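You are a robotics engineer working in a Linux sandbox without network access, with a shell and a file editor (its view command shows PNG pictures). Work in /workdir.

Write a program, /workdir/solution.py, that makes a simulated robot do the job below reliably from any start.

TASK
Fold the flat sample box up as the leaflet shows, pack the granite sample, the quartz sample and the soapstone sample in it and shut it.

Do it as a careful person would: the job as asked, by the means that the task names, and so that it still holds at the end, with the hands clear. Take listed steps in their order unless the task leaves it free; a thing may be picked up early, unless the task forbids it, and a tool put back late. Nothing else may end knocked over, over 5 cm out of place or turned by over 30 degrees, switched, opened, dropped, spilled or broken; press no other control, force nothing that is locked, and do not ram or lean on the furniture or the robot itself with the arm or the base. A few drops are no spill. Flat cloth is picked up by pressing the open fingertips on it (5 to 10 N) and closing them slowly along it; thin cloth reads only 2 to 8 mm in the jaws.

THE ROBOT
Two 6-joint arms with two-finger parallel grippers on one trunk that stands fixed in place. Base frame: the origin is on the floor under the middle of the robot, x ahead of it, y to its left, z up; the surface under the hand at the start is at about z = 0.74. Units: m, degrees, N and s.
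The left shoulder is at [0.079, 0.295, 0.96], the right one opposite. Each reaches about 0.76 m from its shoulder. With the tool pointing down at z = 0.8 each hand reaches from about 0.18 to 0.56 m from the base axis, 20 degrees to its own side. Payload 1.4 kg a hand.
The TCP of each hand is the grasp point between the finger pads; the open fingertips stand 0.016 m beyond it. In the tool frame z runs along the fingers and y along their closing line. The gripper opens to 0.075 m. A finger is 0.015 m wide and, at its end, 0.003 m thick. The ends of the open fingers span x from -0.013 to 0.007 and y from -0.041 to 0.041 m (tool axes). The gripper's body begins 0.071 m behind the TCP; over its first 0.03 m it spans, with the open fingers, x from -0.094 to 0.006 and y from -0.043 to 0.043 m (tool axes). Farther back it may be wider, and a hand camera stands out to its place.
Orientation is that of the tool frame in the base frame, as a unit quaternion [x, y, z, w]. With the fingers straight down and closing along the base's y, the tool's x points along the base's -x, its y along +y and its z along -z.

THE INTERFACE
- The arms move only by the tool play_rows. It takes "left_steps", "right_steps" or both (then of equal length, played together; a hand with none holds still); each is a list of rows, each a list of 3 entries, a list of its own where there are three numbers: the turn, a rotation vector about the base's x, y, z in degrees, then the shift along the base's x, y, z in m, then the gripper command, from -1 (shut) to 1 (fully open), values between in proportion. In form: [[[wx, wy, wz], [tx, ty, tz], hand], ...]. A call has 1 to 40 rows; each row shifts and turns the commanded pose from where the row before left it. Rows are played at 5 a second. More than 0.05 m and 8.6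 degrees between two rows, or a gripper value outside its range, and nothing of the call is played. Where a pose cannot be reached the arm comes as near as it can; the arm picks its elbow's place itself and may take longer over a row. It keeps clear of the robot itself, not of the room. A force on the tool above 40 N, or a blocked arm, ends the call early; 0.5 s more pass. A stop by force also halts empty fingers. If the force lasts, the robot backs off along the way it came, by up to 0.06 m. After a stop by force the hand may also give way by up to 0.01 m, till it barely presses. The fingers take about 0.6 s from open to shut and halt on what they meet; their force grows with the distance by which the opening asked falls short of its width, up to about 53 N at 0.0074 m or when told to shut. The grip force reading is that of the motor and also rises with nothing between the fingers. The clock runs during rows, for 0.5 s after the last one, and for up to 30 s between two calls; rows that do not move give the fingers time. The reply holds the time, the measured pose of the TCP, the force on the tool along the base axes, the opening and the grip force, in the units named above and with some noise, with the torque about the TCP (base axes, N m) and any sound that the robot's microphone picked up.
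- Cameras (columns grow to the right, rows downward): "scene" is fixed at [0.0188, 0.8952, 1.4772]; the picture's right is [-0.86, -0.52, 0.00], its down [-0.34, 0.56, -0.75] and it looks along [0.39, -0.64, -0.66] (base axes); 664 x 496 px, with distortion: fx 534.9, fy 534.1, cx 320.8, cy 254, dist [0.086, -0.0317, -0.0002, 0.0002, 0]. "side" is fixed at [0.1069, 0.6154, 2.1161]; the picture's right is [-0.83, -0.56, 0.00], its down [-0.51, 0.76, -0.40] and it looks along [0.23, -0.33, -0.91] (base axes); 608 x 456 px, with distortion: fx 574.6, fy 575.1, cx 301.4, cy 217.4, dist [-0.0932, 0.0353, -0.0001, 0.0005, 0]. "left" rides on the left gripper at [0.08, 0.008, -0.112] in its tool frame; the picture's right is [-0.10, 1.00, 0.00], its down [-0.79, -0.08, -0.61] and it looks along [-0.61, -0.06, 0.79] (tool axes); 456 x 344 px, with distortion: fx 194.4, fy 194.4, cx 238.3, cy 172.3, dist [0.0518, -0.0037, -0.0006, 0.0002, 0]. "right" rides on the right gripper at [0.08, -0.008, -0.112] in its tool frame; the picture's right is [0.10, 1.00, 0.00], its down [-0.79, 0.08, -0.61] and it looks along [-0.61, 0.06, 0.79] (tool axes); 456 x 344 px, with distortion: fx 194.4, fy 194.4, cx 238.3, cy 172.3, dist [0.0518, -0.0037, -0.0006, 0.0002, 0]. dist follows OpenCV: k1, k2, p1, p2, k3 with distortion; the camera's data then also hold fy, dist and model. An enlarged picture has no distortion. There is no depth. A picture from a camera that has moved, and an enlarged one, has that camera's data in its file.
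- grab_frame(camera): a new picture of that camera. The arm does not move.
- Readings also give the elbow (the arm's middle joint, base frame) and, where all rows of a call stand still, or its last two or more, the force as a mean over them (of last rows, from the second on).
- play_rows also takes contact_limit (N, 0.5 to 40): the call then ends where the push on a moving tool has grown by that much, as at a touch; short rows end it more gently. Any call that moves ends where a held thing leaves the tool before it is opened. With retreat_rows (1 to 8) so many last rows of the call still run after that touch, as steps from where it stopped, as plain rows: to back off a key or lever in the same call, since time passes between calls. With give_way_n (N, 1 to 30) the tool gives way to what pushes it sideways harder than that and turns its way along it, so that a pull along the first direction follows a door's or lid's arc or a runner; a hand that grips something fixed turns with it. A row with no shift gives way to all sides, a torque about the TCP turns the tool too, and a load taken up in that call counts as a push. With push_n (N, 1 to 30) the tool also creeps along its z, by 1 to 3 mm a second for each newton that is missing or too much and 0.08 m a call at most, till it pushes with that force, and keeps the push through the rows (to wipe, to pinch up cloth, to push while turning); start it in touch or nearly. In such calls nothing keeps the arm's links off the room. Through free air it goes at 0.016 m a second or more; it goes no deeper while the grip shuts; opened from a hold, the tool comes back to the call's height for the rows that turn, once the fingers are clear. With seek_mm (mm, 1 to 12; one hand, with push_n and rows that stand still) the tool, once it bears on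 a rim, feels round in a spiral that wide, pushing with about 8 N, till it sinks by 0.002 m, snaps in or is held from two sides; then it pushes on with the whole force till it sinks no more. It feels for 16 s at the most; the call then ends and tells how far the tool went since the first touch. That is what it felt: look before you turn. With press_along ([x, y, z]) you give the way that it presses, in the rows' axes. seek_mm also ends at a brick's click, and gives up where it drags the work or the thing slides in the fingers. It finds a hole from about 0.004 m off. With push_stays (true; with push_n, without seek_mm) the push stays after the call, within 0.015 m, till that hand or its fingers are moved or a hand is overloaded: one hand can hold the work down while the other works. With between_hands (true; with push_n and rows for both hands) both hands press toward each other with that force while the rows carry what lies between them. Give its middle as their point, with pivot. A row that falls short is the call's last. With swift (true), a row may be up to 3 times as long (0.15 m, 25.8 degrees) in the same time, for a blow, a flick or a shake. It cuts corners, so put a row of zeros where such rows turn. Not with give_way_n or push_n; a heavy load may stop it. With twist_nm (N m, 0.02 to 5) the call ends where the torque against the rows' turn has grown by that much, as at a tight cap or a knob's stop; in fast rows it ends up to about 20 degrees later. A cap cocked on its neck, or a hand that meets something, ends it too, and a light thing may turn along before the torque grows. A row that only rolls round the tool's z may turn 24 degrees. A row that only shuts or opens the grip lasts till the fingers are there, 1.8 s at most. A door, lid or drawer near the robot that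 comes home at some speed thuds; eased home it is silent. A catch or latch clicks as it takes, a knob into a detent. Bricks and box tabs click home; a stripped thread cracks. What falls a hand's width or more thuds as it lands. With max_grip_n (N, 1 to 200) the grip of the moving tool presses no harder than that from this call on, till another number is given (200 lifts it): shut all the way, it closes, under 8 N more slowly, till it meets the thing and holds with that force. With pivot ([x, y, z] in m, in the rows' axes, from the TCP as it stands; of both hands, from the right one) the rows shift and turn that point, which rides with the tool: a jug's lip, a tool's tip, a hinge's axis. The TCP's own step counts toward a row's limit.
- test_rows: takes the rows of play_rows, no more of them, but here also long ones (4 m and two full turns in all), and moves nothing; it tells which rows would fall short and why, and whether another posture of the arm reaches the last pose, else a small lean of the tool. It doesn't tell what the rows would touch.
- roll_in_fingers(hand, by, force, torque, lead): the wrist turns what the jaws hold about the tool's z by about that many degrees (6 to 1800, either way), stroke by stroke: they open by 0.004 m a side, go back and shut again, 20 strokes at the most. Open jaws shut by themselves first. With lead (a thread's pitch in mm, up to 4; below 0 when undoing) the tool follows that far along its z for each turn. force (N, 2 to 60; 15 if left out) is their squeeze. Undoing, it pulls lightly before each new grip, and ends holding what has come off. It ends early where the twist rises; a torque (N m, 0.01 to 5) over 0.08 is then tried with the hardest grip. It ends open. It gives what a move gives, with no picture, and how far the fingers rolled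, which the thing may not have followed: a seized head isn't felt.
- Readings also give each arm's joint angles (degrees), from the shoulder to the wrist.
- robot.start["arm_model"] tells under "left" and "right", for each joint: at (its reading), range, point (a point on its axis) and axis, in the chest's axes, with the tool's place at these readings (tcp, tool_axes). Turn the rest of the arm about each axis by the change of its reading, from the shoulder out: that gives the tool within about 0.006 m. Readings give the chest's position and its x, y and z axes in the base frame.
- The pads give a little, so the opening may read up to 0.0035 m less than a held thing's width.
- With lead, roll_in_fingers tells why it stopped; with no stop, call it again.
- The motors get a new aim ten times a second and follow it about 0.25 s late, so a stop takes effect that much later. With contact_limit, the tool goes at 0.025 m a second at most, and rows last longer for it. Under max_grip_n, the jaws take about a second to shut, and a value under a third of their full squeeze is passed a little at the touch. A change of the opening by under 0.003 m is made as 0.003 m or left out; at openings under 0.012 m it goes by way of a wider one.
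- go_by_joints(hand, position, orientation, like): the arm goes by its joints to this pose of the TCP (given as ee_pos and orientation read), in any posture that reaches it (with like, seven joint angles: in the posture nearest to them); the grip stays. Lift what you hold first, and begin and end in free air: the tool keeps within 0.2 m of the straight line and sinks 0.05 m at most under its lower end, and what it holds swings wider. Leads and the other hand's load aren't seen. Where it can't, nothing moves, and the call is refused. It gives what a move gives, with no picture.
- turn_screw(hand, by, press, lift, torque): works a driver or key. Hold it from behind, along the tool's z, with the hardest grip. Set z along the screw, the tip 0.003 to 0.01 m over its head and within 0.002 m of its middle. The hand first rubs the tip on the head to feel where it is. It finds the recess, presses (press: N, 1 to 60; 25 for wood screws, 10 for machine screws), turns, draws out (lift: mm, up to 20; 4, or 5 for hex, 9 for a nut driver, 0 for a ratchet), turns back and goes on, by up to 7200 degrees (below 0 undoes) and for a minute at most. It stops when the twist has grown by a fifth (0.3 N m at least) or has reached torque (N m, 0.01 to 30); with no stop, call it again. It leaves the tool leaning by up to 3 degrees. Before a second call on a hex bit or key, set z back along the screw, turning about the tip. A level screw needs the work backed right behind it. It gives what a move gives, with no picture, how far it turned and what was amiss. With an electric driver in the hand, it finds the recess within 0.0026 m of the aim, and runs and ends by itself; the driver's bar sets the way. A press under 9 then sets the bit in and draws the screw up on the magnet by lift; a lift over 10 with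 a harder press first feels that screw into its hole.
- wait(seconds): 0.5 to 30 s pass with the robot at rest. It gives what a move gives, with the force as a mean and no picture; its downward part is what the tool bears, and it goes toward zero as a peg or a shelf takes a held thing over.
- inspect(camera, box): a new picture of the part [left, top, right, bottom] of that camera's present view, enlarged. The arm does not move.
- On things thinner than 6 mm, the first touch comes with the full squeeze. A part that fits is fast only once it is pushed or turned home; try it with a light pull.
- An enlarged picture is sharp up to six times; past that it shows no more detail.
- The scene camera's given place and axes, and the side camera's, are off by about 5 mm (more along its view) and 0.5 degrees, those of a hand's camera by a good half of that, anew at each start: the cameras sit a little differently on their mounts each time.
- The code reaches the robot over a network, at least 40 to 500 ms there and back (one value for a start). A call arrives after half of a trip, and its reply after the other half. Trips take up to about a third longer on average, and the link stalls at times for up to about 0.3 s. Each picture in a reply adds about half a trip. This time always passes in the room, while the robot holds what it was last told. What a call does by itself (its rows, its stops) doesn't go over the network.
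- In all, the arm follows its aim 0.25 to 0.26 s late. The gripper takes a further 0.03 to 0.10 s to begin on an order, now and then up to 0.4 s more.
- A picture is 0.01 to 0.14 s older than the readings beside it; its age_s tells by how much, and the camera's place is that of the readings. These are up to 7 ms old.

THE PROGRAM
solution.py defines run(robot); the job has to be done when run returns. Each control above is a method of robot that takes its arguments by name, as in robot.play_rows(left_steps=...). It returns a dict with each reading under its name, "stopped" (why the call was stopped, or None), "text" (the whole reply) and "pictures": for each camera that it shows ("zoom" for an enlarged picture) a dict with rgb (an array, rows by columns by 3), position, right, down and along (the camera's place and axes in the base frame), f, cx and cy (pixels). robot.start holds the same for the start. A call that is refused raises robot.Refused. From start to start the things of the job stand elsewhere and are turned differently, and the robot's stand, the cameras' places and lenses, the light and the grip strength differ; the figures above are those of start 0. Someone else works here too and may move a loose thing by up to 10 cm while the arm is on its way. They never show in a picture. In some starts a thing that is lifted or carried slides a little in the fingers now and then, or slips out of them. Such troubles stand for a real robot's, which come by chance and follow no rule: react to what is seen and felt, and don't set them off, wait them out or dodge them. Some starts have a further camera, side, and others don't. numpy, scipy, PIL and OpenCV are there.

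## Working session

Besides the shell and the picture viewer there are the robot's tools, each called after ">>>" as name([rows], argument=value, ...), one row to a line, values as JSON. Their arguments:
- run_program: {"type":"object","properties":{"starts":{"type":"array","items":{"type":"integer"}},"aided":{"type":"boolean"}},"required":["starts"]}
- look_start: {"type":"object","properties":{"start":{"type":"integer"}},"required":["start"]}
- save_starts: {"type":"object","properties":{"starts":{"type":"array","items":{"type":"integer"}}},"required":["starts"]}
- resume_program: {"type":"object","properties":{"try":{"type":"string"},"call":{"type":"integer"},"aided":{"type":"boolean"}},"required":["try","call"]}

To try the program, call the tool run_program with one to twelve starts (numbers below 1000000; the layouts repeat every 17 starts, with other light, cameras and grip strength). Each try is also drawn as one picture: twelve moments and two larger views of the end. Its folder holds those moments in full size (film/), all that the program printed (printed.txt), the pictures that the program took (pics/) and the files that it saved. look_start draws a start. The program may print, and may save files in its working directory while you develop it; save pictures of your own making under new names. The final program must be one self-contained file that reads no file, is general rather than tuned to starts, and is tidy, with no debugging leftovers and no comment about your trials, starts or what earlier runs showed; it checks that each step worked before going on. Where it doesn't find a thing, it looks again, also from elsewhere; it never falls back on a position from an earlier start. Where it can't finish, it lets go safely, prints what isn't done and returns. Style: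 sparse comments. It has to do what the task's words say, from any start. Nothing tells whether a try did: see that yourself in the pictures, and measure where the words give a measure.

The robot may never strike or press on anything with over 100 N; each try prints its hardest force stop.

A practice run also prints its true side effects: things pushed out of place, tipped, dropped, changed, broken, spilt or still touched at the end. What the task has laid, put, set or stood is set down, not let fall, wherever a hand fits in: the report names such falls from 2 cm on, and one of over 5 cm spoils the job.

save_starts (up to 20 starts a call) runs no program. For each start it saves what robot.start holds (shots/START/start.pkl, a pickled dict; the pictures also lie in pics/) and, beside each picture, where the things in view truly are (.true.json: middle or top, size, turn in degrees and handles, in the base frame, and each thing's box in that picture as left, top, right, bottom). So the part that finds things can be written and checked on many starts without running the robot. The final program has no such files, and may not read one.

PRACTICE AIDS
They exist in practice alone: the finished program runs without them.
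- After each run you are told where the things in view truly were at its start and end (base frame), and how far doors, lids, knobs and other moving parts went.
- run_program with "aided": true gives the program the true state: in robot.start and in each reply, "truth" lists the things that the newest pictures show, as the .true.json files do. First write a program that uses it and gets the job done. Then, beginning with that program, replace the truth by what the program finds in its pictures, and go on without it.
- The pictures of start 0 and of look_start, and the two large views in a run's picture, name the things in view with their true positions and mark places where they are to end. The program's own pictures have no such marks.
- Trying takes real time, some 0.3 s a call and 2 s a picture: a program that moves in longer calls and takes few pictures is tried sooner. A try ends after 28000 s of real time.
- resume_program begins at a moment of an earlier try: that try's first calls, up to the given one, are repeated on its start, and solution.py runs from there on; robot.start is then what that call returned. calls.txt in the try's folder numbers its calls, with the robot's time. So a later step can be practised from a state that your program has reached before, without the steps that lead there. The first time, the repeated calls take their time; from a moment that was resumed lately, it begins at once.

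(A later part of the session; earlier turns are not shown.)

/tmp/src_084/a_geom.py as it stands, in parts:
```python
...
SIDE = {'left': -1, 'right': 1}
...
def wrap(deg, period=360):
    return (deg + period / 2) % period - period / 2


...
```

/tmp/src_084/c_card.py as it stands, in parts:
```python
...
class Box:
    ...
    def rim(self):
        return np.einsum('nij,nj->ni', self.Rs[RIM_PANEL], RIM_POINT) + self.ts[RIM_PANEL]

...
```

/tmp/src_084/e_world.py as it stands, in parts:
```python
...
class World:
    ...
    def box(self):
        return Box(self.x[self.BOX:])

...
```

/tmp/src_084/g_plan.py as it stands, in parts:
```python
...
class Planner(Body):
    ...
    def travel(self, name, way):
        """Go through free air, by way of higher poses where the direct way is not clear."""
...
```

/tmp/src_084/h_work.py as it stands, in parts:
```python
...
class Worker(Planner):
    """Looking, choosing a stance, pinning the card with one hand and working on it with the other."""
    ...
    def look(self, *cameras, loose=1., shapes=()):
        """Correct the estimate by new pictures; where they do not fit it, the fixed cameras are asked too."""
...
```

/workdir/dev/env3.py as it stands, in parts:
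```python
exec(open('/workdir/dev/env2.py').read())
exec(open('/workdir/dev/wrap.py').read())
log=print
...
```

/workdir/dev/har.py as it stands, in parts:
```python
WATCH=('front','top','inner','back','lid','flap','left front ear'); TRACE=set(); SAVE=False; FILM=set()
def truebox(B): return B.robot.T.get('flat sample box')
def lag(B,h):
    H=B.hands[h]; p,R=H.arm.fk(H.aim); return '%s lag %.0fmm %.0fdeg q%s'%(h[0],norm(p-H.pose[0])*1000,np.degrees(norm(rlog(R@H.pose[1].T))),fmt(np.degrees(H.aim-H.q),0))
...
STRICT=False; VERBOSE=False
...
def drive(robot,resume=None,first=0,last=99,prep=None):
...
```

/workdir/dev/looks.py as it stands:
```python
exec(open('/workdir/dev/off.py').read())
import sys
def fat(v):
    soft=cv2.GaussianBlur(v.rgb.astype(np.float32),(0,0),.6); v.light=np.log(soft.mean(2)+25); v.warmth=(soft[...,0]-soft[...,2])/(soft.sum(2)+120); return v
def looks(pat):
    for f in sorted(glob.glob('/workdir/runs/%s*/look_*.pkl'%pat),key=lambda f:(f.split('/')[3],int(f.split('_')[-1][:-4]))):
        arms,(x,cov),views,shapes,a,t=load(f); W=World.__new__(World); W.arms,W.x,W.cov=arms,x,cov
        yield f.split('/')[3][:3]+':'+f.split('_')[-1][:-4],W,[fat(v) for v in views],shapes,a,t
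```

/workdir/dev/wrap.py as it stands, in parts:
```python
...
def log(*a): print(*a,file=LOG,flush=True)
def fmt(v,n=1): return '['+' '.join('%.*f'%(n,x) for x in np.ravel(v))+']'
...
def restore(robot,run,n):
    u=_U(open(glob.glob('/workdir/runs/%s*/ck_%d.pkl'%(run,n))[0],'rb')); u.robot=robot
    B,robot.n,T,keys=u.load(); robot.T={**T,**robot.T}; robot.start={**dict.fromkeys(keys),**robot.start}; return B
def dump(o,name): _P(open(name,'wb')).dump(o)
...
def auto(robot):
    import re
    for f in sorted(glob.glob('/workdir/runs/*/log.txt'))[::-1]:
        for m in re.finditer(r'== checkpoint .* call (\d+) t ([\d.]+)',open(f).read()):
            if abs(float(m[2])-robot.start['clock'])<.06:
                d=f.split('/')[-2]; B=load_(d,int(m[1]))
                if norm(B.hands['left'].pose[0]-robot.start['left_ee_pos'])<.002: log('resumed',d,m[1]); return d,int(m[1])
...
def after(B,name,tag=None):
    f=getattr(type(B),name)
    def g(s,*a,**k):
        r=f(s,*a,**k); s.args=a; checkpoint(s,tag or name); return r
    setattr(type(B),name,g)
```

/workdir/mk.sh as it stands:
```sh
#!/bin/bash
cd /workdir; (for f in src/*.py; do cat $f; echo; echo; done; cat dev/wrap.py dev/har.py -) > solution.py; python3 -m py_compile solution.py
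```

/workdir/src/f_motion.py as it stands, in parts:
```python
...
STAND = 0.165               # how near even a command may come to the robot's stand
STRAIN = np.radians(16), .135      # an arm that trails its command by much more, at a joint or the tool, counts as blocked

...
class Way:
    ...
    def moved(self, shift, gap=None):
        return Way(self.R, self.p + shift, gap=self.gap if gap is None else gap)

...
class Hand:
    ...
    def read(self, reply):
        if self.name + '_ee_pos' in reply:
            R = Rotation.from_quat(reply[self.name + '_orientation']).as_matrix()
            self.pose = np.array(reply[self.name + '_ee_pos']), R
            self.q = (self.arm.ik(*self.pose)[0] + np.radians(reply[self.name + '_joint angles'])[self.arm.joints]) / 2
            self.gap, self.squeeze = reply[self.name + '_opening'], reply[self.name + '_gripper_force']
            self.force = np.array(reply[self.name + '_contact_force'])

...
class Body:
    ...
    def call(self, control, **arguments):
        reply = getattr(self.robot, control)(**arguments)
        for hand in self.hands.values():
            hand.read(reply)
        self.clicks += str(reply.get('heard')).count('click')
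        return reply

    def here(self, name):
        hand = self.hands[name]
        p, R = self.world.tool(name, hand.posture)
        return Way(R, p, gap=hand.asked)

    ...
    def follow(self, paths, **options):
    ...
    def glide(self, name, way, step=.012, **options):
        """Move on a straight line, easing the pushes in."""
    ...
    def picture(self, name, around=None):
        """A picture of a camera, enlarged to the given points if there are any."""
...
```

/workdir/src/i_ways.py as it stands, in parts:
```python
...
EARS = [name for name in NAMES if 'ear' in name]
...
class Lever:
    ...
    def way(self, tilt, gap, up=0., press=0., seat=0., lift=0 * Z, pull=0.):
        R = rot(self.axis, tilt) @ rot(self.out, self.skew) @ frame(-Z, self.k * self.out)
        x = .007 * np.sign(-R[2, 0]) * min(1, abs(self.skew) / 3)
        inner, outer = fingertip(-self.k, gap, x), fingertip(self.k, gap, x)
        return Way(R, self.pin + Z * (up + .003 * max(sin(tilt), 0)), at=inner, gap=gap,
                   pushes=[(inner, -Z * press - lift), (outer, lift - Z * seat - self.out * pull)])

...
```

>>> resume_program(try="084_start10", call=175, aided=true)

```text
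start 10: the program ran to its end; ended at 383 s after 1 calls; force stops 0; side effects: none; picture: runs/086_start10/film.png
truly, at the start (base frame, m): flat sample box middle [0.441, 0.18, 0.741], turned -87.0 degrees; granite sample middle [0.319, -0.104, 0.764], turned -1.0 degrees; flat sample box inside top [0.443, 0.181, 0.743], turned -87.0 degrees; quartz sample middle [0.397, -0.108, 0.764], turned -6.0 degrees; soapstone sample middle [0.475, -0.112, 0.764], turned -2.0 degrees; flat sample box wall top middle [0.313, 0.174, 0.741], turned to -0.0 degrees (shut 90.0, open 0.0); flat sample box inner wall middle [0.289, 0.173, 0.741], turned to 0.0 degrees (shut 90.0, open 0.0); flat sample box front wall middle [0.338, 0.176, 0.741], turned to -0.0 degrees (shut 90.0, open 0.0); flat sample box right front ear middle [0.342, 0.058, 0.741], turned to -0.0 degrees (shut 90.0, open 0.0); flat sample box left front ear middle [0.33, 0.293, 0.741], turned to -0.0 degrees (shut 90.0, open 0.0); flat sample box right side middle [0.447, 0.062, 0.741], turned to 0.0 degrees (shut 90.0, open 0.0); flat sample box left side middle [0.436, 0.299, 0.741], turned to 0.0 degrees (shut 90.0, open 0.0); flat sample box back wall middle [0.544, 0.185, 0.741], turned to -0.0 degrees (shut 90.0, open 0.0); flat sample box right back ear middle [0.549, 0.068, 0.741], turned to 0.0 degrees (shut 90.0, open 0.0); stone sample board middle [0.397, -0.108, 0.747], turned -3.0 degrees; flat sample box left back ear middle [0.538, 0.303, 0.741], turned to 0.0 degrees (shut 90.0, open 0.0)
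truly, at the end (base frame, m): flat sample box middle [0.395, 0.317, 0.742], turned -178.0 degrees; granite sample middle [0.319, -0.104, 0.764], turned -1.0 degrees; flat sample box inside top [0.395, 0.316, 0.743], turned -178.0 degrees; quartz sample middle [0.397, -0.108, 0.764], turned -6.0 degrees; soapstone sample middle [0.475, -0.112, 0.764], turned -2.0 degrees; flat sample box right back ear middle [0.321, 0.236, 0.767], turned to 89.1 degrees (shut 90.0, open 0.0); flat sample box right side middle [0.294, 0.314, 0.763], turned to 78.5 degrees (shut 90.0, open 0.0); flat sample box back wall middle [0.398, 0.214, 0.742], turned to 0.1 degrees (shut 90.0, open 0.0); flat sample box right front ear middle [0.318, 0.39, 0.768], turned to 95.6 degrees (shut 90.0, open 0.0); flat sample box right lid wing middle [0.294, 0.11, 0.742], turned to 0.1 degrees (shut 90.0, open 0.0); flat sample box left back ear middle [0.474, 0.241, 0.767], turned to 87.5 degrees (shut 90.0, open 0.0); flat sample box lid middle [0.402, 0.116, 0.741], turned to 0.0 degrees (shut 90.0, open 0.0); flat sample box left side middle [0.496, 0.321, 0.763], turned to 78.6 degrees (shut 90.0, open 0.0); flat sample box front wall middle [0.391, 0.421, 0.742], turned to -0.3 degrees (shut 90.0, open 0.0); flat sample box left front ear middle [0.466, 0.4, 0.768], turned to 86.9 degrees (shut 90.0, open 0.0); flat sample box wall top middle [0.391, 0.446, 0.742], turned to 0.9 degrees (shut 90.0, open 0.0)
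truly, parts that move: flat sample box wall top turns from 90 (shut) to 0 (open) degrees: -0 at the start, -0 to 0.9 on the way, 0.9 at the end; flat sample box inner wall turns from 90 (shut) to 0 (open) degrees: 0 at the start, 0 to 1.1 on the way, 1.1 at the end; flat sample box front wall turns from 90 (shut) to 0 (open) degrees: -0 at the start, -0.3 to -0 on the way, -0.3 at the end; flat sample box right front ear turns from 90 (shut) to 0 (open) degrees: -0 at the start, -0 to 95.6 on the way, 95.6 at the end; flat sample box left front ear turns from 90 (shut) to 0 (open) degrees: -0 at the start, -0 to 86.9 on the way, 86.9 at the end; flat sample box right side turns from 90 (shut) to 0 (open) degrees: 0 at the start, 0 to 78.5 on the way, 78.5 at the end; flat sample box left side turns from 90 (shut) to 0 (open) degrees: 0 at the start, 0 to 78.6 on the way, 78.6 at the end; flat sample box back wall turns from 90 (shut) to 0 (open) degrees: -0 at the start, -0 to 0.1 on the way, 0.1 at the end
CRASH
```

>>> resume_program(try="084_start5", call=199, aided=true)

```text
start 5: the program ran to its end; ended at 397 s after 1 calls; force stops 0; side effects: none; picture: runs/087_start5/film.png
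truly, at the start (base frame, m): flat sample box middle [0.427, 0.203, 0.741], turned -82.0 degrees; granite sample middle [0.448, -0.008, 0.764], turned -106.0 degrees; flat sample box inside top [0.429, 0.203, 0.743], turned -82.0 degrees; quartz sample middle [0.424, -0.082, 0.764], turned -111.0 degrees; soapstone sample middle [0.4, -0.157, 0.764], turned -107.0 degrees; stone sample board middle [0.424, -0.082, 0.747], turned -108.0 degrees; flat sample box wall top middle [0.3, 0.186, 0.741], turned to -0.0 degrees (shut 90.0, open 0.0); flat sample box inner wall middle [0.276, 0.182, 0.741], turned to 0.0 degrees (shut 90.0, open 0.0); flat sample box front wall middle [0.325, 0.189, 0.741], turned to -0.0 degrees (shut 90.0, open 0.0); flat sample box right front ear middle [0.339, 0.072, 0.741], turned to -0.0 degrees (shut 90.0, open 0.0); flat sample box right side middle [0.443, 0.086, 0.741], turned to 0.0 degrees (shut 90.0, open 0.0); flat sample box left front ear middle [0.307, 0.306, 0.741], turned to -0.0 degrees (shut 90.0, open 0.0); flat sample box left side middle [0.411, 0.32, 0.741], turned to 0.0 degrees (shut 90.0, open 0.0); flat sample box back wall middle [0.53, 0.217, 0.741], turned to -0.0 degrees (shut 90.0, open 0.0); flat sample box right back ear middle [0.545, 0.1, 0.741], turned to 0.0 degrees (shut 90.0, open 0.0); flat sample box left back ear middle [0.513, 0.334, 0.741], turned to 0.0 degrees (shut 90.0, open 0.0)
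truly, at the end (base frame, m): flat sample box middle [0.395, 0.373, 0.742], turned 179.0 degrees; granite sample middle [0.448, -0.008, 0.764], turned -106.0 degrees; flat sample box inside top [0.394, 0.371, 0.743], turned 179.0 degrees; quartz sample middle [0.424, -0.082, 0.764], turned -111.0 degrees; soapstone sample middle [0.4, -0.157, 0.764], turned -107.0 degrees; flat sample box left side middle [0.496, 0.37, 0.763], turned to 77.4 degrees (shut 90.0, open 0.0); flat sample box left back ear middle [0.47, 0.291, 0.768], turned to 86.6 degrees (shut 90.0, open 0.0); flat sample box left front ear middle [0.471, 0.45, 0.768], turned to 89.0 degrees (shut 90.0, open 0.0); flat sample box back wall middle [0.392, 0.269, 0.741], turned to -0.0 degrees (shut 90.0, open 0.0); flat sample box front wall middle [0.397, 0.476, 0.741], turned to -0.0 degrees (shut 90.0, open 0.0); flat sample box wall top middle [0.398, 0.501, 0.742], turned to 1.1 degrees (shut 90.0, open 0.0); flat sample box right front ear middle [0.322, 0.45, 0.768], turned to 96.3 degrees (shut 90.0, open 0.0); flat sample box right back ear middle [0.316, 0.295, 0.767], turned to 88.1 degrees (shut 90.0, open 0.0); flat sample box inner wall middle [0.398, 0.525, 0.742], turned to 1.2 degrees (shut 90.0, open 0.0); flat sample box right side middle [0.294, 0.375, 0.763], turned to 78.7 degrees (shut 90.0, open 0.0); flat sample box left lid wing middle [0.498, 0.166, 0.742], turned to 0.1 degrees (shut 90.0, open 0.0)
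truly, parts that move: flat sample box wall top turns from 90 (shut) to 0 (open) degrees: -0 at the start, -0 to 2.3 on the way, 1.1 at the end; flat sample box inner wall turns from 90 (shut) to 0 (open) degrees: 0 at the start, 0 to 1.9 on the way, 1.2 at the end; flat sample box front wall turns from 90 (shut) to 0 (open) degrees: -0 at the start, -7.5 to 0.1 on the way, -0 at the end; flat sample box right front ear turns from 90 (shut) to 0 (open) degrees: -0 at the start, -27.9 to 168.7 on the way, 96.3 at the end; flat sample box right side turns from 90 (shut) to 0 (open) degrees: 0 at the start, 0 to 146.5 on the way, 78.7 at the end; flat sample box left front ear turns from 90 (shut) to 0 (open) degrees: -0 at the start, -23.1 to 157.4 on the way, 89 at the end; flat sample box left side turns from 90 (shut) to 0 (open) degrees: 0 at the start, 0 to 144.5 on the way, 77.4 at the end; flat sample box back wall turns from 90 (shut) to 0 (open) degrees: -0 at the start, -0.4 to 1.9 on the way, -0 at the end
CRASH
```

```bash
cd /workdir; ./lg 086 200; ./lg 087 200
```

```text
#### 086_start10
resumed 084_start10 175
front (10, -1) ('right', 0.055, 44, 1) 0.75
Traceback (most recent call last):
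  File "solution.py", line 2311, in drive
    B.attempt(*step)
    ~~~~~~~~~^^^^^^^
  File "solution.py", line 2171, in attempt
    return step()
  File "solution.py", line 1640, in fold_front
    self.prop_wall(prop)
    ~~~~~~~~~~~~~~^^^^^^
  File "solution.py", line 1659, in prop_wall
    self.travel('right', prop_way(self.box, stance, wide).moved(Z * .055))
    ~~~~~~~~~~~^^^^^^^^^^^^^^^^^^^^^^^^^^^^^^^^^^^^^^^^^^^^^^^^^^^^^^^^^^^
  File "solution.py", line 1092, in travel
    if not self.play({name: [(hand.command(q), way.gap) for q in best[1]]}, pace=.04, turn=8):
           ~~~~~~~~~^^^^^^^^^^^^^^^^^^^^^^^^^^^^^^^^^^^^^^^^^^^^^^^^^^^^^^^^^^^^^^^^^^^^^^^^^
  File "solution.py", line 944, in play
    reply = self.call('play_rows', **{name + '_steps': rows[name][part[0]:part[-1] + 1] for name in rows}, **options)
  File "solution.py", line 922, in call
    self.clicks += str(reply.get('heard')).count('click')
    ^^^^^^^^^^^
AttributeError: 'Job' object has no attribute 'clicks'

end inner=1 left=79 lfe=87 lbe=88 right=78 rfe=96 rbe=89
#### 087_start5
resumed 084_start5 199
bench [0.383 0.366 -180.000] 0.54 cost 0.40 
drag left ('left', 0, 0, 1) 2 2 [0.010 0.002 -1.778]
Traceback (most recent call last):
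  File "solution.py", line 2311, in drive
    B.attempt(*step)
    ~~~~~~~~~^^^^^^^
  File "solution.py", line 2170, in attempt
    self.place_box(room_for)
    ~~~~~~~~~~~~~~^^^^^^^^^^
  File "solution.py", line 2017, in place_box
    self.drag(name, stance, boxes[:count])
    ~~~~~~~~~^^^^^^^^^^^^^^^^^^^^^^^^^^^^^
  File "solution.py", line 2021, in drag
    self.travel(name, wall_way(self.box, stance, .035).moved(Z * .05))
    ~~~~~~~~~~~^^^^^^^^^^^^^^^^^^^^^^^^^^^^^^^^^^^^^^^^^^^^^^^^^^^^^^^
  File "solution.py", line 1092, in travel
    if not self.play({name: [(hand.command(q), way.gap) for q in best[1]]}, pace=.04, turn=8):
           ~~~~~~~~~^^^^^^^^^^^^^^^^^^^^^^^^^^^^^^^^^^^^^^^^^^^^^^^^^^^^^^^^^^^^^^^^^^^^^^^^^
  File "solution.py", line 944, in play
    reply = self.call('play_rows', **{name + '_steps': rows[name][part[0]:part[-1] + 1] for name in rows}, **options)
  File "solution.py", line 922, in call
    self.clicks += str(reply.get('heard')).count('click')
    ^^^^^^^^^^^
AttributeError: 'Job' object has no attribute 'clicks'

end top=1 inner=1 left=77 lfe=89 lbe=87 right=79 rfe=96 rbe=88
```

```bash
cd /workdir && python3 - <<'E'
s=open('/workdir/dev/wrap.py').read()
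a="robot.start={**dict.fromkeys(keys),**robot.start}; return B"
assert a in s
s=s.replace(a,"robot.start={**dict.fromkeys(keys),**robot.start}; [B.__dict__.setdefault(k,v) for k,v in DEFAULTS.items()]; return B")+"DEFAULTS={'clicks':0}\n"
open('/workdir/dev/wrap.py','w').write(s)
E
./mk.sh <<'E'
SAVE=True; STRICT=True; LAGS=True; TRACE={'lift_front'}
def prep(B): after(B,'roll_front')
def run(robot): drive(robot,auto(robot),3,3,prep)
E
```

```text
(no output)
```

>>> resume_program(try="084_start10", call=175, aided=true)

```text
start 10: the program ran to its end; ended at 523 s after 88 calls; force stops 0; side effects: none; picture: runs/088_start10/film.png
truly, at the start (base frame, m): flat sample box middle [0.441, 0.18, 0.741], turned -87.0 degrees; granite sample middle [0.319, -0.104, 0.764], turned -1.0 degrees; flat sample box inside top [0.443, 0.181, 0.743], turned -87.0 degrees; quartz sample middle [0.397, -0.108, 0.764], turned -6.0 degrees; soapstone sample middle [0.475, -0.112, 0.764], turned -2.0 degrees; flat sample box wall top middle [0.313, 0.174, 0.741], turned to -0.0 degrees (shut 90.0, open 0.0); flat sample box inner wall middle [0.289, 0.173, 0.741], turned to 0.0 degrees (shut 90.0, open 0.0); flat sample box front wall middle [0.338, 0.176, 0.741], turned to -0.0 degrees (shut 90.0, open 0.0); flat sample box right front ear middle [0.342, 0.058, 0.741], turned to -0.0 degrees (shut 90.0, open 0.0); flat sample box left front ear middle [0.33, 0.293, 0.741], turned to -0.0 degrees (shut 90.0, open 0.0); flat sample box right side middle [0.447, 0.062, 0.741], turned to 0.0 degrees (shut 90.0, open 0.0); flat sample box left side middle [0.436, 0.299, 0.741], turned to 0.0 degrees (shut 90.0, open 0.0); flat sample box back wall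 middle [0.544, 0.185, 0.741], turned to -0.0 degrees (shut 90.0, open 0.0); flat sample box right back ear middle [0.549, 0.068, 0.741], turned to 0.0 degrees (shut 90.0, open 0.0); stone sample board middle [0.397, -0.108, 0.747], turned -3.0 degrees; flat sample box left back ear middle [0.538, 0.303, 0.741], turned to 0.0 degrees (shut 90.0, open 0.0)
truly, at the end (base frame, m): flat sample box middle [0.404, 0.323, 0.741], turned -178.0 degrees; granite sample middle [0.319, -0.104, 0.764], turned -1.0 degrees; flat sample box inside top [0.404, 0.321, 0.743], turned -178.0 degrees; quartz sample middle [0.397, -0.108, 0.764], turned -6.0 degrees; soapstone sample middle [0.475, -0.112, 0.764], turned -2.0 degrees; flat sample box wall top middle [0.401, 0.401, 0.784], turned to 92.7 degrees (shut 90.0, open 0.0); flat sample box inner wall middle [0.401, 0.398, 0.763], turned to 86.4 degrees (shut 90.0, open 0.0); flat sample box front wall middle [0.401, 0.405, 0.763], turned to 89.3 degrees (shut 90.0, open 0.0); flat sample box right front ear middle [0.332, 0.399, 0.763], turned to 89.5 degrees (shut 90.0, open 0.0); flat sample box left front ear middle [0.471, 0.403, 0.763], turned to 89.5 degrees (shut 90.0, open 0.0); flat sample box right side middle [0.307, 0.32, 0.763], turned to 89.5 degrees (shut 90.0, open 0.0); flat sample box left side middle [0.5, 0.326, 0.763], turned to 89.5 degrees (shut 90.0, open 0.0); flat sample box right back ear middle [0.334, 0.242, 0.763], turned to 88.9 degrees (shut 90.0, open 0.0); flat sample box left back ear middle [0.478, 0.246, 0.763], turned to 87.4 degrees (shut 90.0, open 0.0); flat sample box back wall middle [0.407, 0.22, 0.741], turned to -0.0 degrees (shut 90.0, open 0.0); flat sample box lid middle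 [0.41, 0.122, 0.741], turned to 0.0 degrees (shut 90.0, open 0.0)
truly, parts that move: flat sample box wall top turns from 90 (shut) to 0 (open) degrees: -0 at the start, -0 to 92.7 on the way, 92.7 at the end; flat sample box inner wall turns from 90 (shut) to 0 (open) degrees: 0 at the start, 0 to 110.1 on the way, 86.4 at the end; flat sample box front wall turns from 90 (shut) to 0 (open) degrees: -0 at the start, -0.3 to 90.9 on the way, 89.3 at the end; flat sample box right front ear turns from 90 (shut) to 0 (open) degrees: -0 at the start, -0 to 95.6 on the way, 89.5 at the end; flat sample box left front ear turns from 90 (shut) to 0 (open) degrees: -0 at the start, -0 to 99.5 on the way, 89.5 at the end; flat sample box right side turns from 90 (shut) to 0 (open) degrees: 0 at the start, 0 to 92.1 on the way, 89.5 at the end; flat sample box left side turns from 90 (shut) to 0 (open) degrees: 0 at the start, 0 to 89.5 on the way, 89.5 at the end; flat sample box back wall turns from 90 (shut) to 0 (open) degrees: -0 at the start, -0 to 0.1 on the way, -0 at the end
DONE
```

>>> resume_program(try="084_start5", call=199, aided=true)

```text
start 5: the program ran to its end; ended at 559 s after 102 calls; force stops 0; side effects: none; picture: runs/089_start5/film.png
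truly, at the start (base frame, m): flat sample box middle [0.427, 0.203, 0.741], turned -82.0 degrees; granite sample middle [0.448, -0.008, 0.764], turned -106.0 degrees; flat sample box inside top [0.429, 0.203, 0.743], turned -82.0 degrees; quartz sample middle [0.424, -0.082, 0.764], turned -111.0 degrees; soapstone sample middle [0.4, -0.157, 0.764], turned -107.0 degrees; stone sample board middle [0.424, -0.082, 0.747], turned -108.0 degrees; flat sample box wall top middle [0.3, 0.186, 0.741], turned to -0.0 degrees (shut 90.0, open 0.0); flat sample box inner wall middle [0.276, 0.182, 0.741], turned to 0.0 degrees (shut 90.0, open 0.0); flat sample box front wall middle [0.325, 0.189, 0.741], turned to -0.0 degrees (shut 90.0, open 0.0); flat sample box right front ear middle [0.339, 0.072, 0.741], turned to -0.0 degrees (shut 90.0, open 0.0); flat sample box right side middle [0.443, 0.086, 0.741], turned to 0.0 degrees (shut 90.0, open 0.0); flat sample box left front ear middle [0.307, 0.306, 0.741], turned to -0.0 degrees (shut 90.0, open 0.0); flat sample box left side middle [0.411, 0.32, 0.741], turned to 0.0 degrees (shut 90.0, open 0.0); flat sample box back wall middle [0.53, 0.217, 0.741], turned to -0.0 degrees (shut 90.0, open 0.0); flat sample box right back ear middle [0.545, 0.1, 0.741], turned to 0.0 degrees (shut 90.0, open 0.0); flat sample box left back ear middle [0.513, 0.334, 0.741], turned to 0.0 degrees (shut 90.0, open 0.0)
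truly, at the end (base frame, m): flat sample box middle [0.39, 0.365, 0.742], turned -179.0 degrees; granite sample middle [0.448, -0.008, 0.764], turned -106.0 degrees; flat sample box inside top [0.39, 0.363, 0.743], turned -179.0 degrees; quartz sample middle [0.424, -0.082, 0.764], turned -111.0 degrees; soapstone sample middle [0.4, -0.157, 0.764], turned -107.0 degrees; flat sample box wall top middle [0.389, 0.443, 0.784], turned to 93.9 degrees (shut 90.0, open 0.0); flat sample box inner wall middle [0.389, 0.439, 0.763], turned to 85.1 degrees (shut 90.0, open 0.0); flat sample box front wall middle [0.388, 0.446, 0.763], turned to 89.3 degrees (shut 90.0, open 0.0); flat sample box left front ear middle [0.458, 0.444, 0.763], turned to 89.5 degrees (shut 90.0, open 0.0); flat sample box right side middle [0.293, 0.363, 0.763], turned to 89.7 degrees (shut 90.0, open 0.0); flat sample box left side middle [0.486, 0.366, 0.763], turned to 89.7 degrees (shut 90.0, open 0.0); flat sample box right back ear middle [0.319, 0.284, 0.763], turned to 87.8 degrees (shut 90.0, open 0.0); flat sample box left back ear middle [0.463, 0.286, 0.763], turned to 86.3 degrees (shut 90.0, open 0.0); flat sample box back wall middle [0.391, 0.261, 0.742], turned to 0.0 degrees (shut 90.0, open 0.0); flat sample box lid middle [0.392, 0.163, 0.742], turned to -0.1 degrees (shut 90.0, open 0.0); flat sample box right lid wing middle [0.284, 0.159, 0.742], turned to 0.0 degrees (shut 90.0, open 0.0)
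truly, parts that move: flat sample box wall top turns from 90 (shut) to 0 (open) degrees: -0 at the start, -0 to 98.3 on the way, 93.9 at the end; flat sample box inner wall turns from 90 (shut) to 0 (open) degrees: 0 at the start, 0 to 107.9 on the way, 85.1 at the end; flat sample box front wall turns from 90 (shut) to 0 (open) degrees: -0 at the start, -0 to 91.6 on the way, 89.3 at the end; flat sample box right front ear turns from 90 (shut) to 0 (open) degrees: -0 at the start, -0 to 113.6 on the way, 89.5 at the end; flat sample box right side turns from 90 (shut) to 0 (open) degrees: 0 at the start, 0 to 91.8 on the way, 89.7 at the end; flat sample box left front ear turns from 90 (shut) to 0 (open) degrees: -0 at the start, -0 to 100.7 on the way, 89.5 at the end; flat sample box left side turns from 90 (shut) to 0 (open) degrees: 0 at the start, 0 to 91.1 on the way, 89.7 at the end; flat sample box back wall turns from 90 (shut) to 0 (open) degrees: -0 at the start, -0 to 0.2 on the way, 0 at the end
DONE
```

```bash
cd /workdir; ./lg 088 200; ./lg 089 200
```

```text
#### 088_start10
resumed 084_start10 175
front (10, -1) ('right', 0.055, 44, 1) 0.75
   lagmax #182 r lag 150mm 24deg q[-0 8 4 11 1 2]
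  propped #183 tip [66 48 21] gap 57.2 sq 12 F [6 6 20] 79 92
    ~ 0 miss [1.4 2.1 -1.3] gap 54.4 sq 0 x [0.0 0.0 0.0] inner=1 lfe=87 box [0 -5]
    ~ 3 miss [1.1 3.3 -2.6] gap 55.0 sq 3 x [0.0 0.0 0.0] inner=1 lfe=87 box [0 -6]
    ~ 6 miss [-0.2 1.2 -1.3] gap 55.0 sq 3 x [0.0 0.0 0.0] inner=1 lfe=87 box [0 -6]
    ~ 9 miss [0.8 1.9 -0.9] gap 54.8 sq 2 x [0.0 0.0 0.0] front=6 top=3 inner=3 lfe=87 box [0 -6]
    ~ 12 miss [1.0 5.5 2.7] gap 54.8 sq 2 x [0.0 0.0 0.0] front=14 top=9 inner=8 lfe=87 box [0 -6]
    ~ 15 miss [1.2 5.6 0.0] gap 54.8 sq 2 x [0.0 0.0 0.0] front=31 top=11 inner=9 lfe=87 box [-1 -6]
    ~ 18 miss [0.3 -4.5 0.4] gap 54.8 sq 1 x [0.0 0.0 0.0] front=51 top=9 inner=7 lfe=87 box [-1 -6]
  lifted #198 tip [-0 -101 77] gap 54.8 sq 1 F [-6 -7 -1] 51 9 7
   #234 play_rows STOP stopped in row 2 (left hand): the held thing left the tool {}
   #235 play_rows STOP stopped in row 17 (left hand): the held thing left the tool {}
   #236 play_rows STOP stopped in row 14 (left hand): the held thing left the tool {}
   #237 play_rows STOP stopped in row 5 (left hand): the held thing left the tool {}
== checkpoint roll_front call 238 t 477.3 | front=90 top=70 inner=108 left=88 lfe=90 lbe=87 right=88 rfe=90 rbe=89
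  squeezed #239 tip [-2 -81 19] gap 8.6 sq 60 F [6 2 8] 90 70 110
   #241 play_rows   {'heard': 'click, click'}
   #241 SOUND heard: click, click
  drawn #241 tip [-5 -83 5] gap 9.2 sq 11 F [-2 -2 27] 90 80 100
   landed [2.5 1.3 -0.7]
     seen [0.3 0.3 -0.7]
  seated #259 tip [-1 -71 44] gap 40.2 sq 0 F [-1 -0 33] 91 92 87
== checkpoint 3 fold the front wall (182s) call 263 t 522.1 | front=89 top=93 inner=86 left=90 lfe=90 lbe=87 right=90 rfe=90 rbe=89
end front=89 top=93 inner=86 left=90 lfe=90 lbe=87 right=90 rfe=90 rbe=89
#### 089_start5
resumed 084_start5 199
bench [0.383 0.366 -180.000] 0.54 cost 0.40 
drag left ('left', 0, 0, 1) 2 2 [0.010 0.002 -1.778]
bench [0.383 0.366 -180.000] 0.54 cost 0.40 
front (15, -1) ('right', 0.055, 50, 1) 0.54
   lagmax #214 r lag 159mm 26deg q[0 7 5 14 1 2]
  propped #215 tip [69 39 20] gap 55.3 sq 0 F [3 4 14] 79 88
    ~ 0 miss [3.2 2.8 -3.1] gap 55.1 sq 0 x [0.0 0.0 0.0] top=1 inner=1 lfe=89 box [-2 -2]
    ~ 3 miss [5.0 2.3 -5.1] gap 55.6 sq 2 x [0.0 0.0 0.0] top=1 inner=1 lfe=89 box [-2 -2]
    ~ 6 miss [3.4 0.2 -3.2] gap 55.6 sq 3 x [0.0 0.0 0.0] top=1 inner=1 lfe=89 box [-2 -2]
    ~ 9 miss [4.6 -0.6 -4.2] gap 55.6 sq 2 x [0.0 0.0 0.0] front=7 top=4 inner=3 lfe=89 box [-2 -2]
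    ~ 12 miss [4.8 2.7 0.3] gap 55.6 sq 2 x [0.0 0.0 0.0] front=16 top=10 inner=8 lfe=89 box [-2 -1]
    ~ 15 miss [3.9 6.6 -1.4] gap 55.6 sq 1 x [0.0 0.0 0.0] front=30 top=10 inner=9 lfe=89 box [-2 -1]
    ~ 18 miss [2.6 1.7 -1.6] gap 55.5 sq 1 x [0.0 0.0 0.0] front=45 top=10 inner=8 lfe=89 box [-2 -1]
  lifted #230 tip [-3 -108 79] gap 55.5 sq 1 F [-3 -5 0] 45 10 8
   #263 play_rows STOP stopped in row 3 (left hand): the held thing left the tool {}
   #265 play_rows STOP stopped in row 2 (left hand): the held thing left the tool {}
   #266 play_rows STOP stopped in row 7 (left hand): the held thing left the tool {}
   #267 play_rows STOP stopped in row 5 (left hand): the held thing left the tool {}
== checkpoint roll_front call 268 t 506.3 | front=89 top=78 inner=90 left=88 lfe=90 lbe=86 right=89 rfe=90 rbe=88
  squeezed #269 tip [-3 -75 16] gap 14.6 sq 37 F [3 1 3] 89 77 91
  squeezed #277 tip [-1 -79 9] gap 8.6 sq 55 F [1 2 2] 90 72 108
   #279 play_rows   {'heard': 'click, click'}
   #279 SOUND heard: click, click
  drawn #279 tip [-5 -79 7] gap 9.4 sq 9 F [-1 -2 27] 90 81 100
   landed [3.2 3.1 -2.3]
  look #296 le 0.39 [-3 0 -1]   
     seen [2.3 1.3 -2.3]
  seated #297 tip [-3 -72 47] gap 40.0 sq 0 F [-3 -1 35] 91 94 85
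== checkpoint 3 fold the front wall (214s) call 301 t 558.7 | front=89 top=94 inner=85 left=90 lfe=90 lbe=86 right=90 rfe=90 rbe=88
end front=89 top=94 inner=85 left=90 lfe=90 lbe=86 right=90 rfe=90 rbe=88
```

```bash
cd /workdir && sed -i 's/STRAIN = np.radians(16), .135 /STRAIN = np.radians(16), .13  /' src/f_motion.py && ls runs/084_start4/look_1* runs/084_start6/look_2* | xargs -n1 basename | tr '\n' ' '; OMP_NUM_THREADS=1 python3 dev/show.py 084_start4 137 190
```

```text
look_106.pkl look_119.pkl look_137.pkl look_175.pkl look_177.pkl look_190.pkl look_192.pkl look_202.pkl look_204.pkl look_216.pkl look_218.pkl look_231.pkl look_233.pkl look_246.pkl look_257.pkl 084:137 0.06382978723404255 left=85 lfe=-14 lbe=-14 right=75 rfe=-2 rbe=-1 | left=85 lfe=-15 lbe=-15 right=76
084:190 0.4419889502762431 flap=1 left=66 lfe=86 lbe=-11 right=72 rw=3 | inner=1 left=85 lfe=2 lbe=-10 right=76
```

View /tmp/a.png

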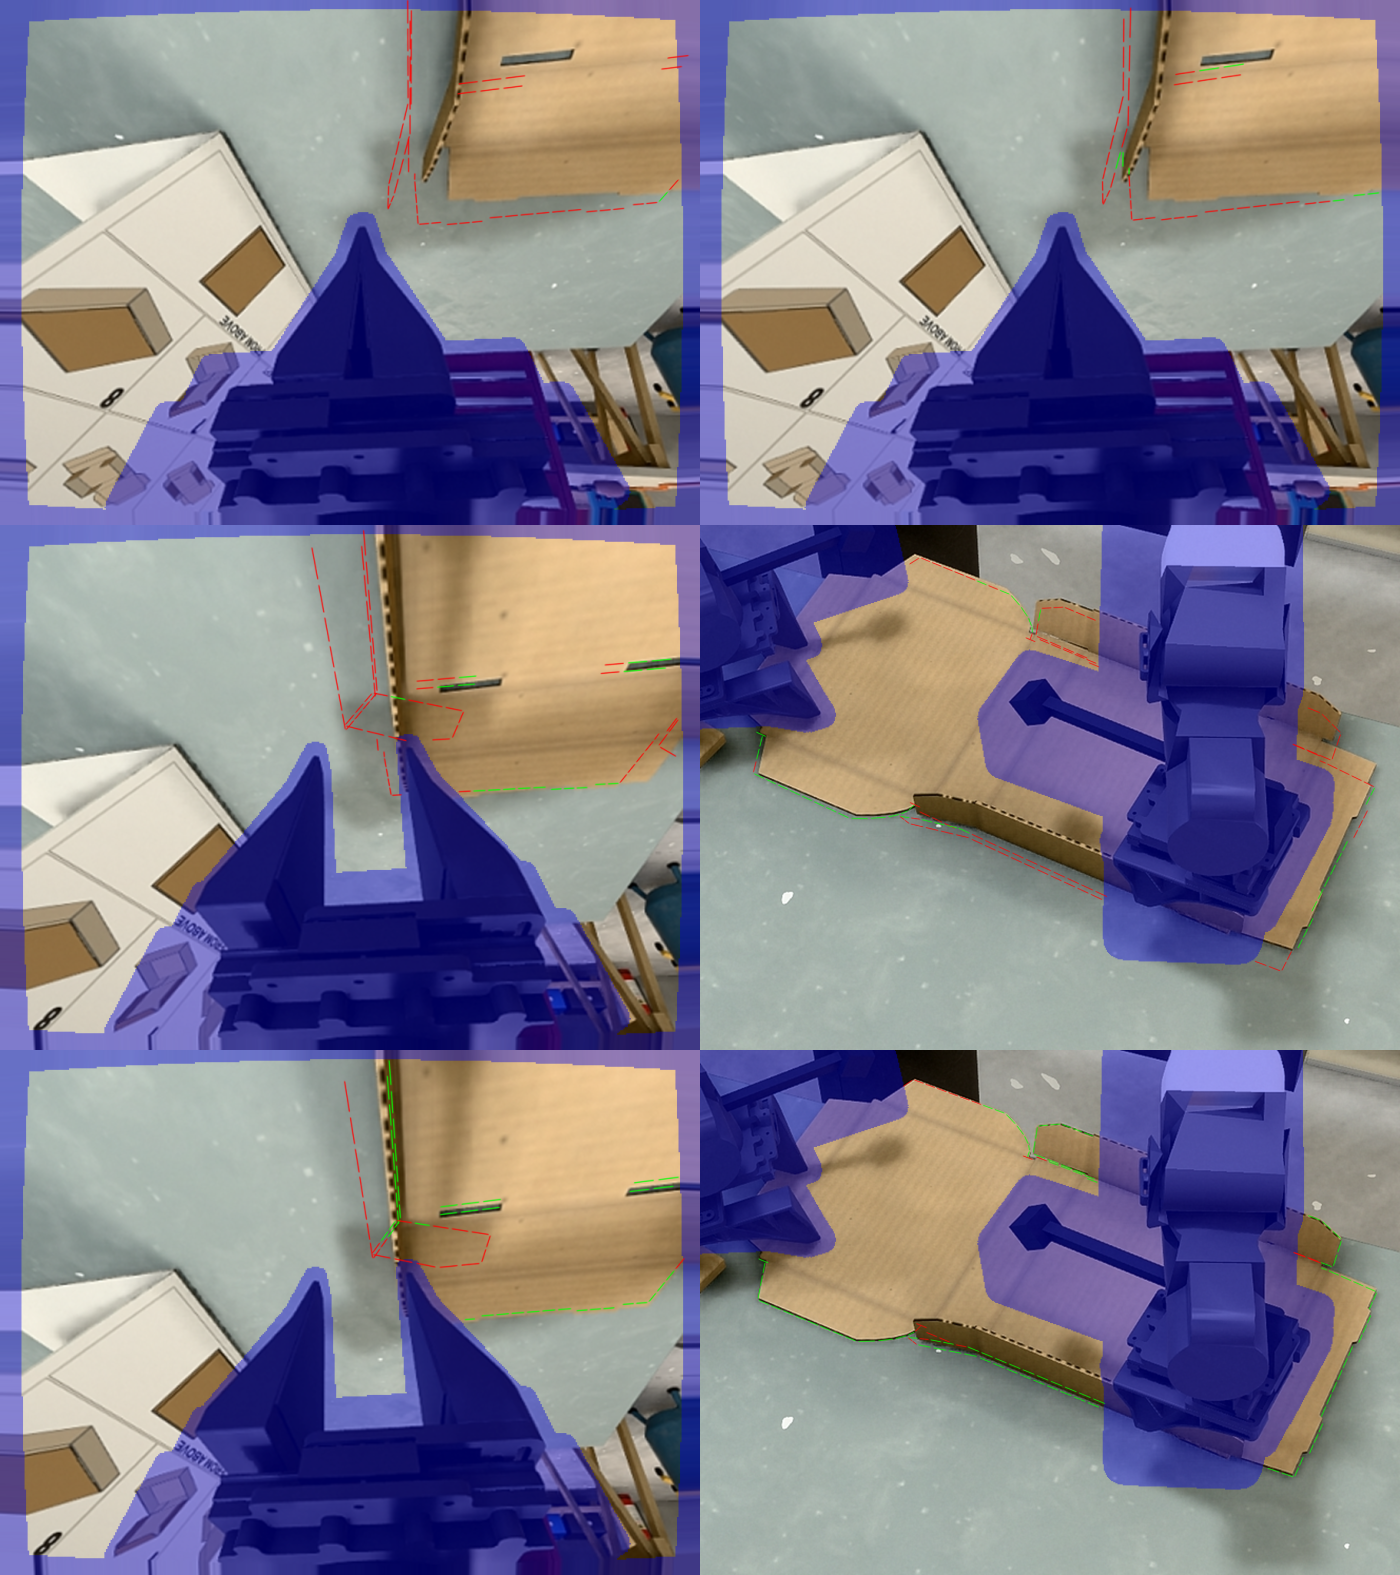

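```bash
cd /workdir && cat >> dev/wrap.py <<'E'
def where(B,tag):
    B.picture('scene',B.box.rim()); t=truebox(B); box=B.box
    log('   @',tag,'#%d'%B.robot.n,'true',fmt(np.array(t['centre'][:2])*1000,0),t['yaw'],'est',fmt(box.p[:2]*1000,0),'%.1f'%box.yaw,*['%s tip %s F %s'%(h[0],fmt(B.here(h).tip*1000-[0,0,740],0),fmt(B.hands[h].force,0)) for h in SIDE],lag(B,'right'))
def spy(B,name):
    f=getattr(type(B),name)
    def g(s,*a,**k):
        try: return f(s,*a,**k)
        finally: where(s,name)
    setattr(type(B),name,g)
E
./mk.sh <<'E'
SAVE=True; STRICT=True; LAGS=True; TRACE={'fold_ear'}; WATCH=('left','right',*EARS)
def pin(self, name, way):
    log('pin',fmt(way.tip*1000),fmt(way.R[:,2],2),fmt(way.R[:,1],2))
    self.travel(name, way.moved(Z * .05))
    self.look(name)
    self.glide(name, way.moved(Z * .008)); where(self,'above')
    self.follow({name: [way.moved(0 * Z), way, way]}, pace=.01); where(self,'pinned')
    self.call('wait',seconds=3); where(self,'waited')
    self.hold = name, way
Worker.pin=pin
def prep(B): spy(B,'stroke'); spy(B,'settle')
def run(robot): drive(robot,auto(robot),2,2,prep)
E
```

```text
(no output)
```

>>> resume_program(try="084_start4", call=120, aided=true)

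```text
start 4: the program ran to its end; ended at 291 s after 24 calls; force stops 0; side effects: sample box lid is still touched; sample box flap is still touched; sample box left front ear is still touched; picture: runs/090_start4/film.png
truly, at the start (base frame, m): flat sample box middle [0.419, 0.265, 0.741], turned -108.0 degrees; granite sample middle [0.484, -0.012, 0.764], turned -104.0 degrees; flat sample box inside top [0.42, 0.264, 0.743], turned -108.0 degrees; quartz sample middle [0.462, -0.086, 0.764], turned -109.0 degrees; soapstone sample middle [0.441, -0.161, 0.764], turned -105.0 degrees; flat sample box right front ear middle [0.282, 0.185, 0.741], turned to -0.0 degrees (shut 90.0, open 0.0); flat sample box right side middle [0.383, 0.152, 0.741], turned to 0.0 degrees (shut 90.0, open 0.0); flat sample box front wall middle [0.32, 0.296, 0.741], turned to -0.0 degrees (shut 90.0, open 0.0); flat sample box wall top middle [0.297, 0.304, 0.741], turned to -0.0 degrees (shut 90.0, open 0.0); flat sample box inner wall middle [0.273, 0.311, 0.741], turned to -0.0 degrees (shut 90.0, open 0.0); flat sample box right back ear middle [0.48, 0.121, 0.741], turned to 0.0 degrees (shut 90.0, open 0.0); flat sample box back wall middle [0.517, 0.233, 0.741], turned to -0.0 degrees (shut 90.0, open 0.0); flat sample box left front ear middle [0.354, 0.409, 0.741], turned to -0.0 degrees (shut 90.0, open 0.0); flat sample box left side middle [0.455, 0.377, 0.741], turned to 0.0 degrees (shut 90.0, open 0.0); flat sample box right lid wing middle [0.58, 0.099, 0.741], turned to 0.0 degrees (shut 90.0, open 0.0); flat sample box left back ear middle [0.552, 0.346, 0.741], turned to 0.0 degrees (shut 90.0, open 0.0)
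truly, at the end (base frame, m): flat sample box middle [0.377, 0.357, 0.742], turned 170.0 degrees; granite sample middle [0.484, -0.012, 0.764], turned -104.0 degrees; flat sample box inside top [0.377, 0.355, 0.743], turned 170.0 degrees; quartz sample middle [0.462, -0.086, 0.764], turned -109.0 degrees; soapstone sample middle [0.441, -0.161, 0.764], turned -105.0 degrees; flat sample box left front ear middle [0.507, 0.442, 0.755], turned to -3.8 degrees (shut 90.0, open 0.0); flat sample box lid flap middle [0.328, 0.066, 0.741], turned to 0.0 degrees (shut 90.0, open 0.0); flat sample box lid middle [0.344, 0.159, 0.741], turned to 0.1 degrees (shut 90.0, open 0.0); flat sample box left side middle [0.488, 0.338, 0.756], turned to 42.4 degrees (shut 90.0, open 0.0); flat sample box left lid wing middle [0.45, 0.138, 0.741], turned to 0.1 degrees (shut 90.0, open 0.0); flat sample box front wall middle [0.394, 0.459, 0.742], turned to 0.1 degrees (shut 90.0, open 0.0); flat sample box wall top middle [0.398, 0.483, 0.742], turned to 0.0 degrees (shut 90.0, open 0.0); flat sample box inner wall middle [0.402, 0.508, 0.742], turned to 0.0 degrees (shut 90.0, open 0.0); flat sample box right lid wing middle [0.236, 0.174, 0.742], turned to 0.0 degrees (shut 90.0, open 0.0); flat sample box back wall middle [0.36, 0.255, 0.742], turned to -0.1 degrees (shut 90.0, open 0.0); flat sample box left back ear middle [0.472, 0.237, 0.755], turned to -4.4 degrees (shut 90.0, open 0.0)
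truly, parts that move: flat sample box right front ear turns from 90 (shut) to 0 (open) degrees: -0 at the start, -10.2 to 0.6 on the way, 0.6 at the end; flat sample box right side turns from 90 (shut) to 0 (open) degrees: 0 at the start, 0 to 139.7 on the way, 76.3 at the end; flat sample box front wall turns from 90 (shut) to 0 (open) degrees: -0 at the start, -0 to 0.1 on the way, 0.1 at the end; flat sample box wall top turns from 90 (shut) to 0 (open) degrees: -0 at the start, -0 to -0 on the way, 0 at the end; flat sample box inner wall turns from 90 (shut) to 0 (open) degrees: -0 at the start, -0 to -0 on the way, 0 at the end; flat sample box right back ear turns from 90 (shut) to 0 (open) degrees: 0 at the start, -10.2 to 0.7 on the way, 0.7 at the end; flat sample box back wall turns from 90 (shut) to 0 (open) degrees: -0 at the start, -0.1 to 0.9 on the way, -0.1 at the end; flat sample box left front ear turns from 90 (shut) to 0 (open) degrees: -0 at the start, -35.4 to 0.1 on the way, -3.8 at the end
STRICT
```

>>> resume_program(try="084_start6", call=182, aided=true)

```text
start 6: the program ran to its end; ended at 556 s after 79 calls; force stops 0; side effects: none; picture: runs/091_start6/film.png
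truly, at the start (base frame, m): flat sample box middle [0.481, 0.151, 0.741], turned -65.0 degrees; granite sample middle [0.425, -0.078, 0.764], turned -89.0 degrees; flat sample box inside top [0.482, 0.151, 0.743], turned -65.0 degrees; quartz sample middle [0.424, -0.156, 0.764], turned -94.0 degrees; soapstone sample middle [0.423, -0.234, 0.764], turned -90.0 degrees; flat sample box inner wall middle [0.343, 0.085, 0.741], turned to 0.0 degrees (shut 90.0, open 0.0); flat sample box wall top middle [0.365, 0.096, 0.741], turned to -0.0 degrees (shut 90.0, open 0.0); stone sample board middle [0.424, -0.156, 0.747], turned -91.0 degrees; flat sample box front wall middle [0.387, 0.106, 0.741], turned to -0.0 degrees (shut 90.0, open 0.0); flat sample box left front ear middle [0.335, 0.212, 0.741], turned to -0.0 degrees (shut 90.0, open 0.0); flat sample box right front ear middle [0.436, -0.001, 0.741], turned to -0.0 degrees (shut 90.0, open 0.0); flat sample box left side middle [0.43, 0.257, 0.741], turned to 0.0 degrees (shut 90.0, open 0.0); flat sample box right side middle [0.531, 0.044, 0.741], turned to 0.0 degrees (shut 90.0, open 0.0); flat sample box back wall middle [0.574, 0.195, 0.741], turned to -0.0 degrees (shut 90.0, open 0.0); flat sample box left back ear middle [0.523, 0.301, 0.741], turned to 0.0 degrees (shut 90.0, open 0.0); flat sample box right back ear middle [0.624, 0.088, 0.741], turned to 0.0 degrees (shut 90.0, open 0.0)
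truly, at the end (base frame, m): flat sample box middle [0.415, 0.313, 0.742], turned -179.0 degrees; granite sample middle [0.425, -0.078, 0.764], turned -89.0 degrees; flat sample box inside top [0.415, 0.312, 0.743], turned -179.0 degrees; quartz sample middle [0.424, -0.156, 0.764], turned -94.0 degrees; soapstone sample middle [0.423, -0.234, 0.764], turned -90.0 degrees; flat sample box right front ear middle [0.34, 0.388, 0.768], turned to 96.2 degrees (shut 90.0, open 0.0); stone sample board middle [0.424, -0.156, 0.747], turned -91.0 degrees; flat sample box right side middle [0.315, 0.312, 0.763], turned to 79.6 degrees (shut 90.0, open 0.0); flat sample box inner wall middle [0.413, 0.466, 0.742], turned to 1.1 degrees (shut 90.0, open 0.0); flat sample box wall top middle [0.413, 0.442, 0.742], turned to 1.0 degrees (shut 90.0, open 0.0); flat sample box front wall middle [0.414, 0.417, 0.742], turned to -0.2 degrees (shut 90.0, open 0.0); flat sample box left front ear middle [0.488, 0.393, 0.768], turned to 88.7 degrees (shut 90.0, open 0.0); flat sample box right back ear middle [0.34, 0.234, 0.767], turned to 89.9 degrees (shut 90.0, open 0.0)
truly, parts that move: flat sample box inner wall turns from 90 (shut) to 0 (open) degrees: 0 at the start, 0 to 2.7 on the way, 1.1 at the end; flat sample box wall top turns from 90 (shut) to 0 (open) degrees: -0 at the start, -0 to 3.3 on the way, 1 at the end; flat sample box front wall turns from 90 (shut) to 0 (open) degrees: -0 at the start, -7.8 to 0.2 on the way, -0.2 at the end; flat sample box left front ear turns from 90 (shut) to 0 (open) degrees: -0 at the start, -10.1 to 155 on the way, 88.7 at the end; flat sample box right front ear turns from 90 (shut) to 0 (open) degrees: -0 at the start, -22.5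 to 166.8 on the way, 96.2 at the end; flat sample box left side turns from 90 (shut) to 0 (open) degrees: 0 at the start, 0 to 139.2 on the way, 79.2 at the end; flat sample box right side turns from 90 (shut) to 0 (open) degrees: 0 at the start, 0 to 144.3 on the way, 79.6 at the end; flat sample box back wall turns from 90 (shut) to 0 (open) degrees: -0 at the start, -0.5 to 1.7 on the way, 0 at the end
DONE
```

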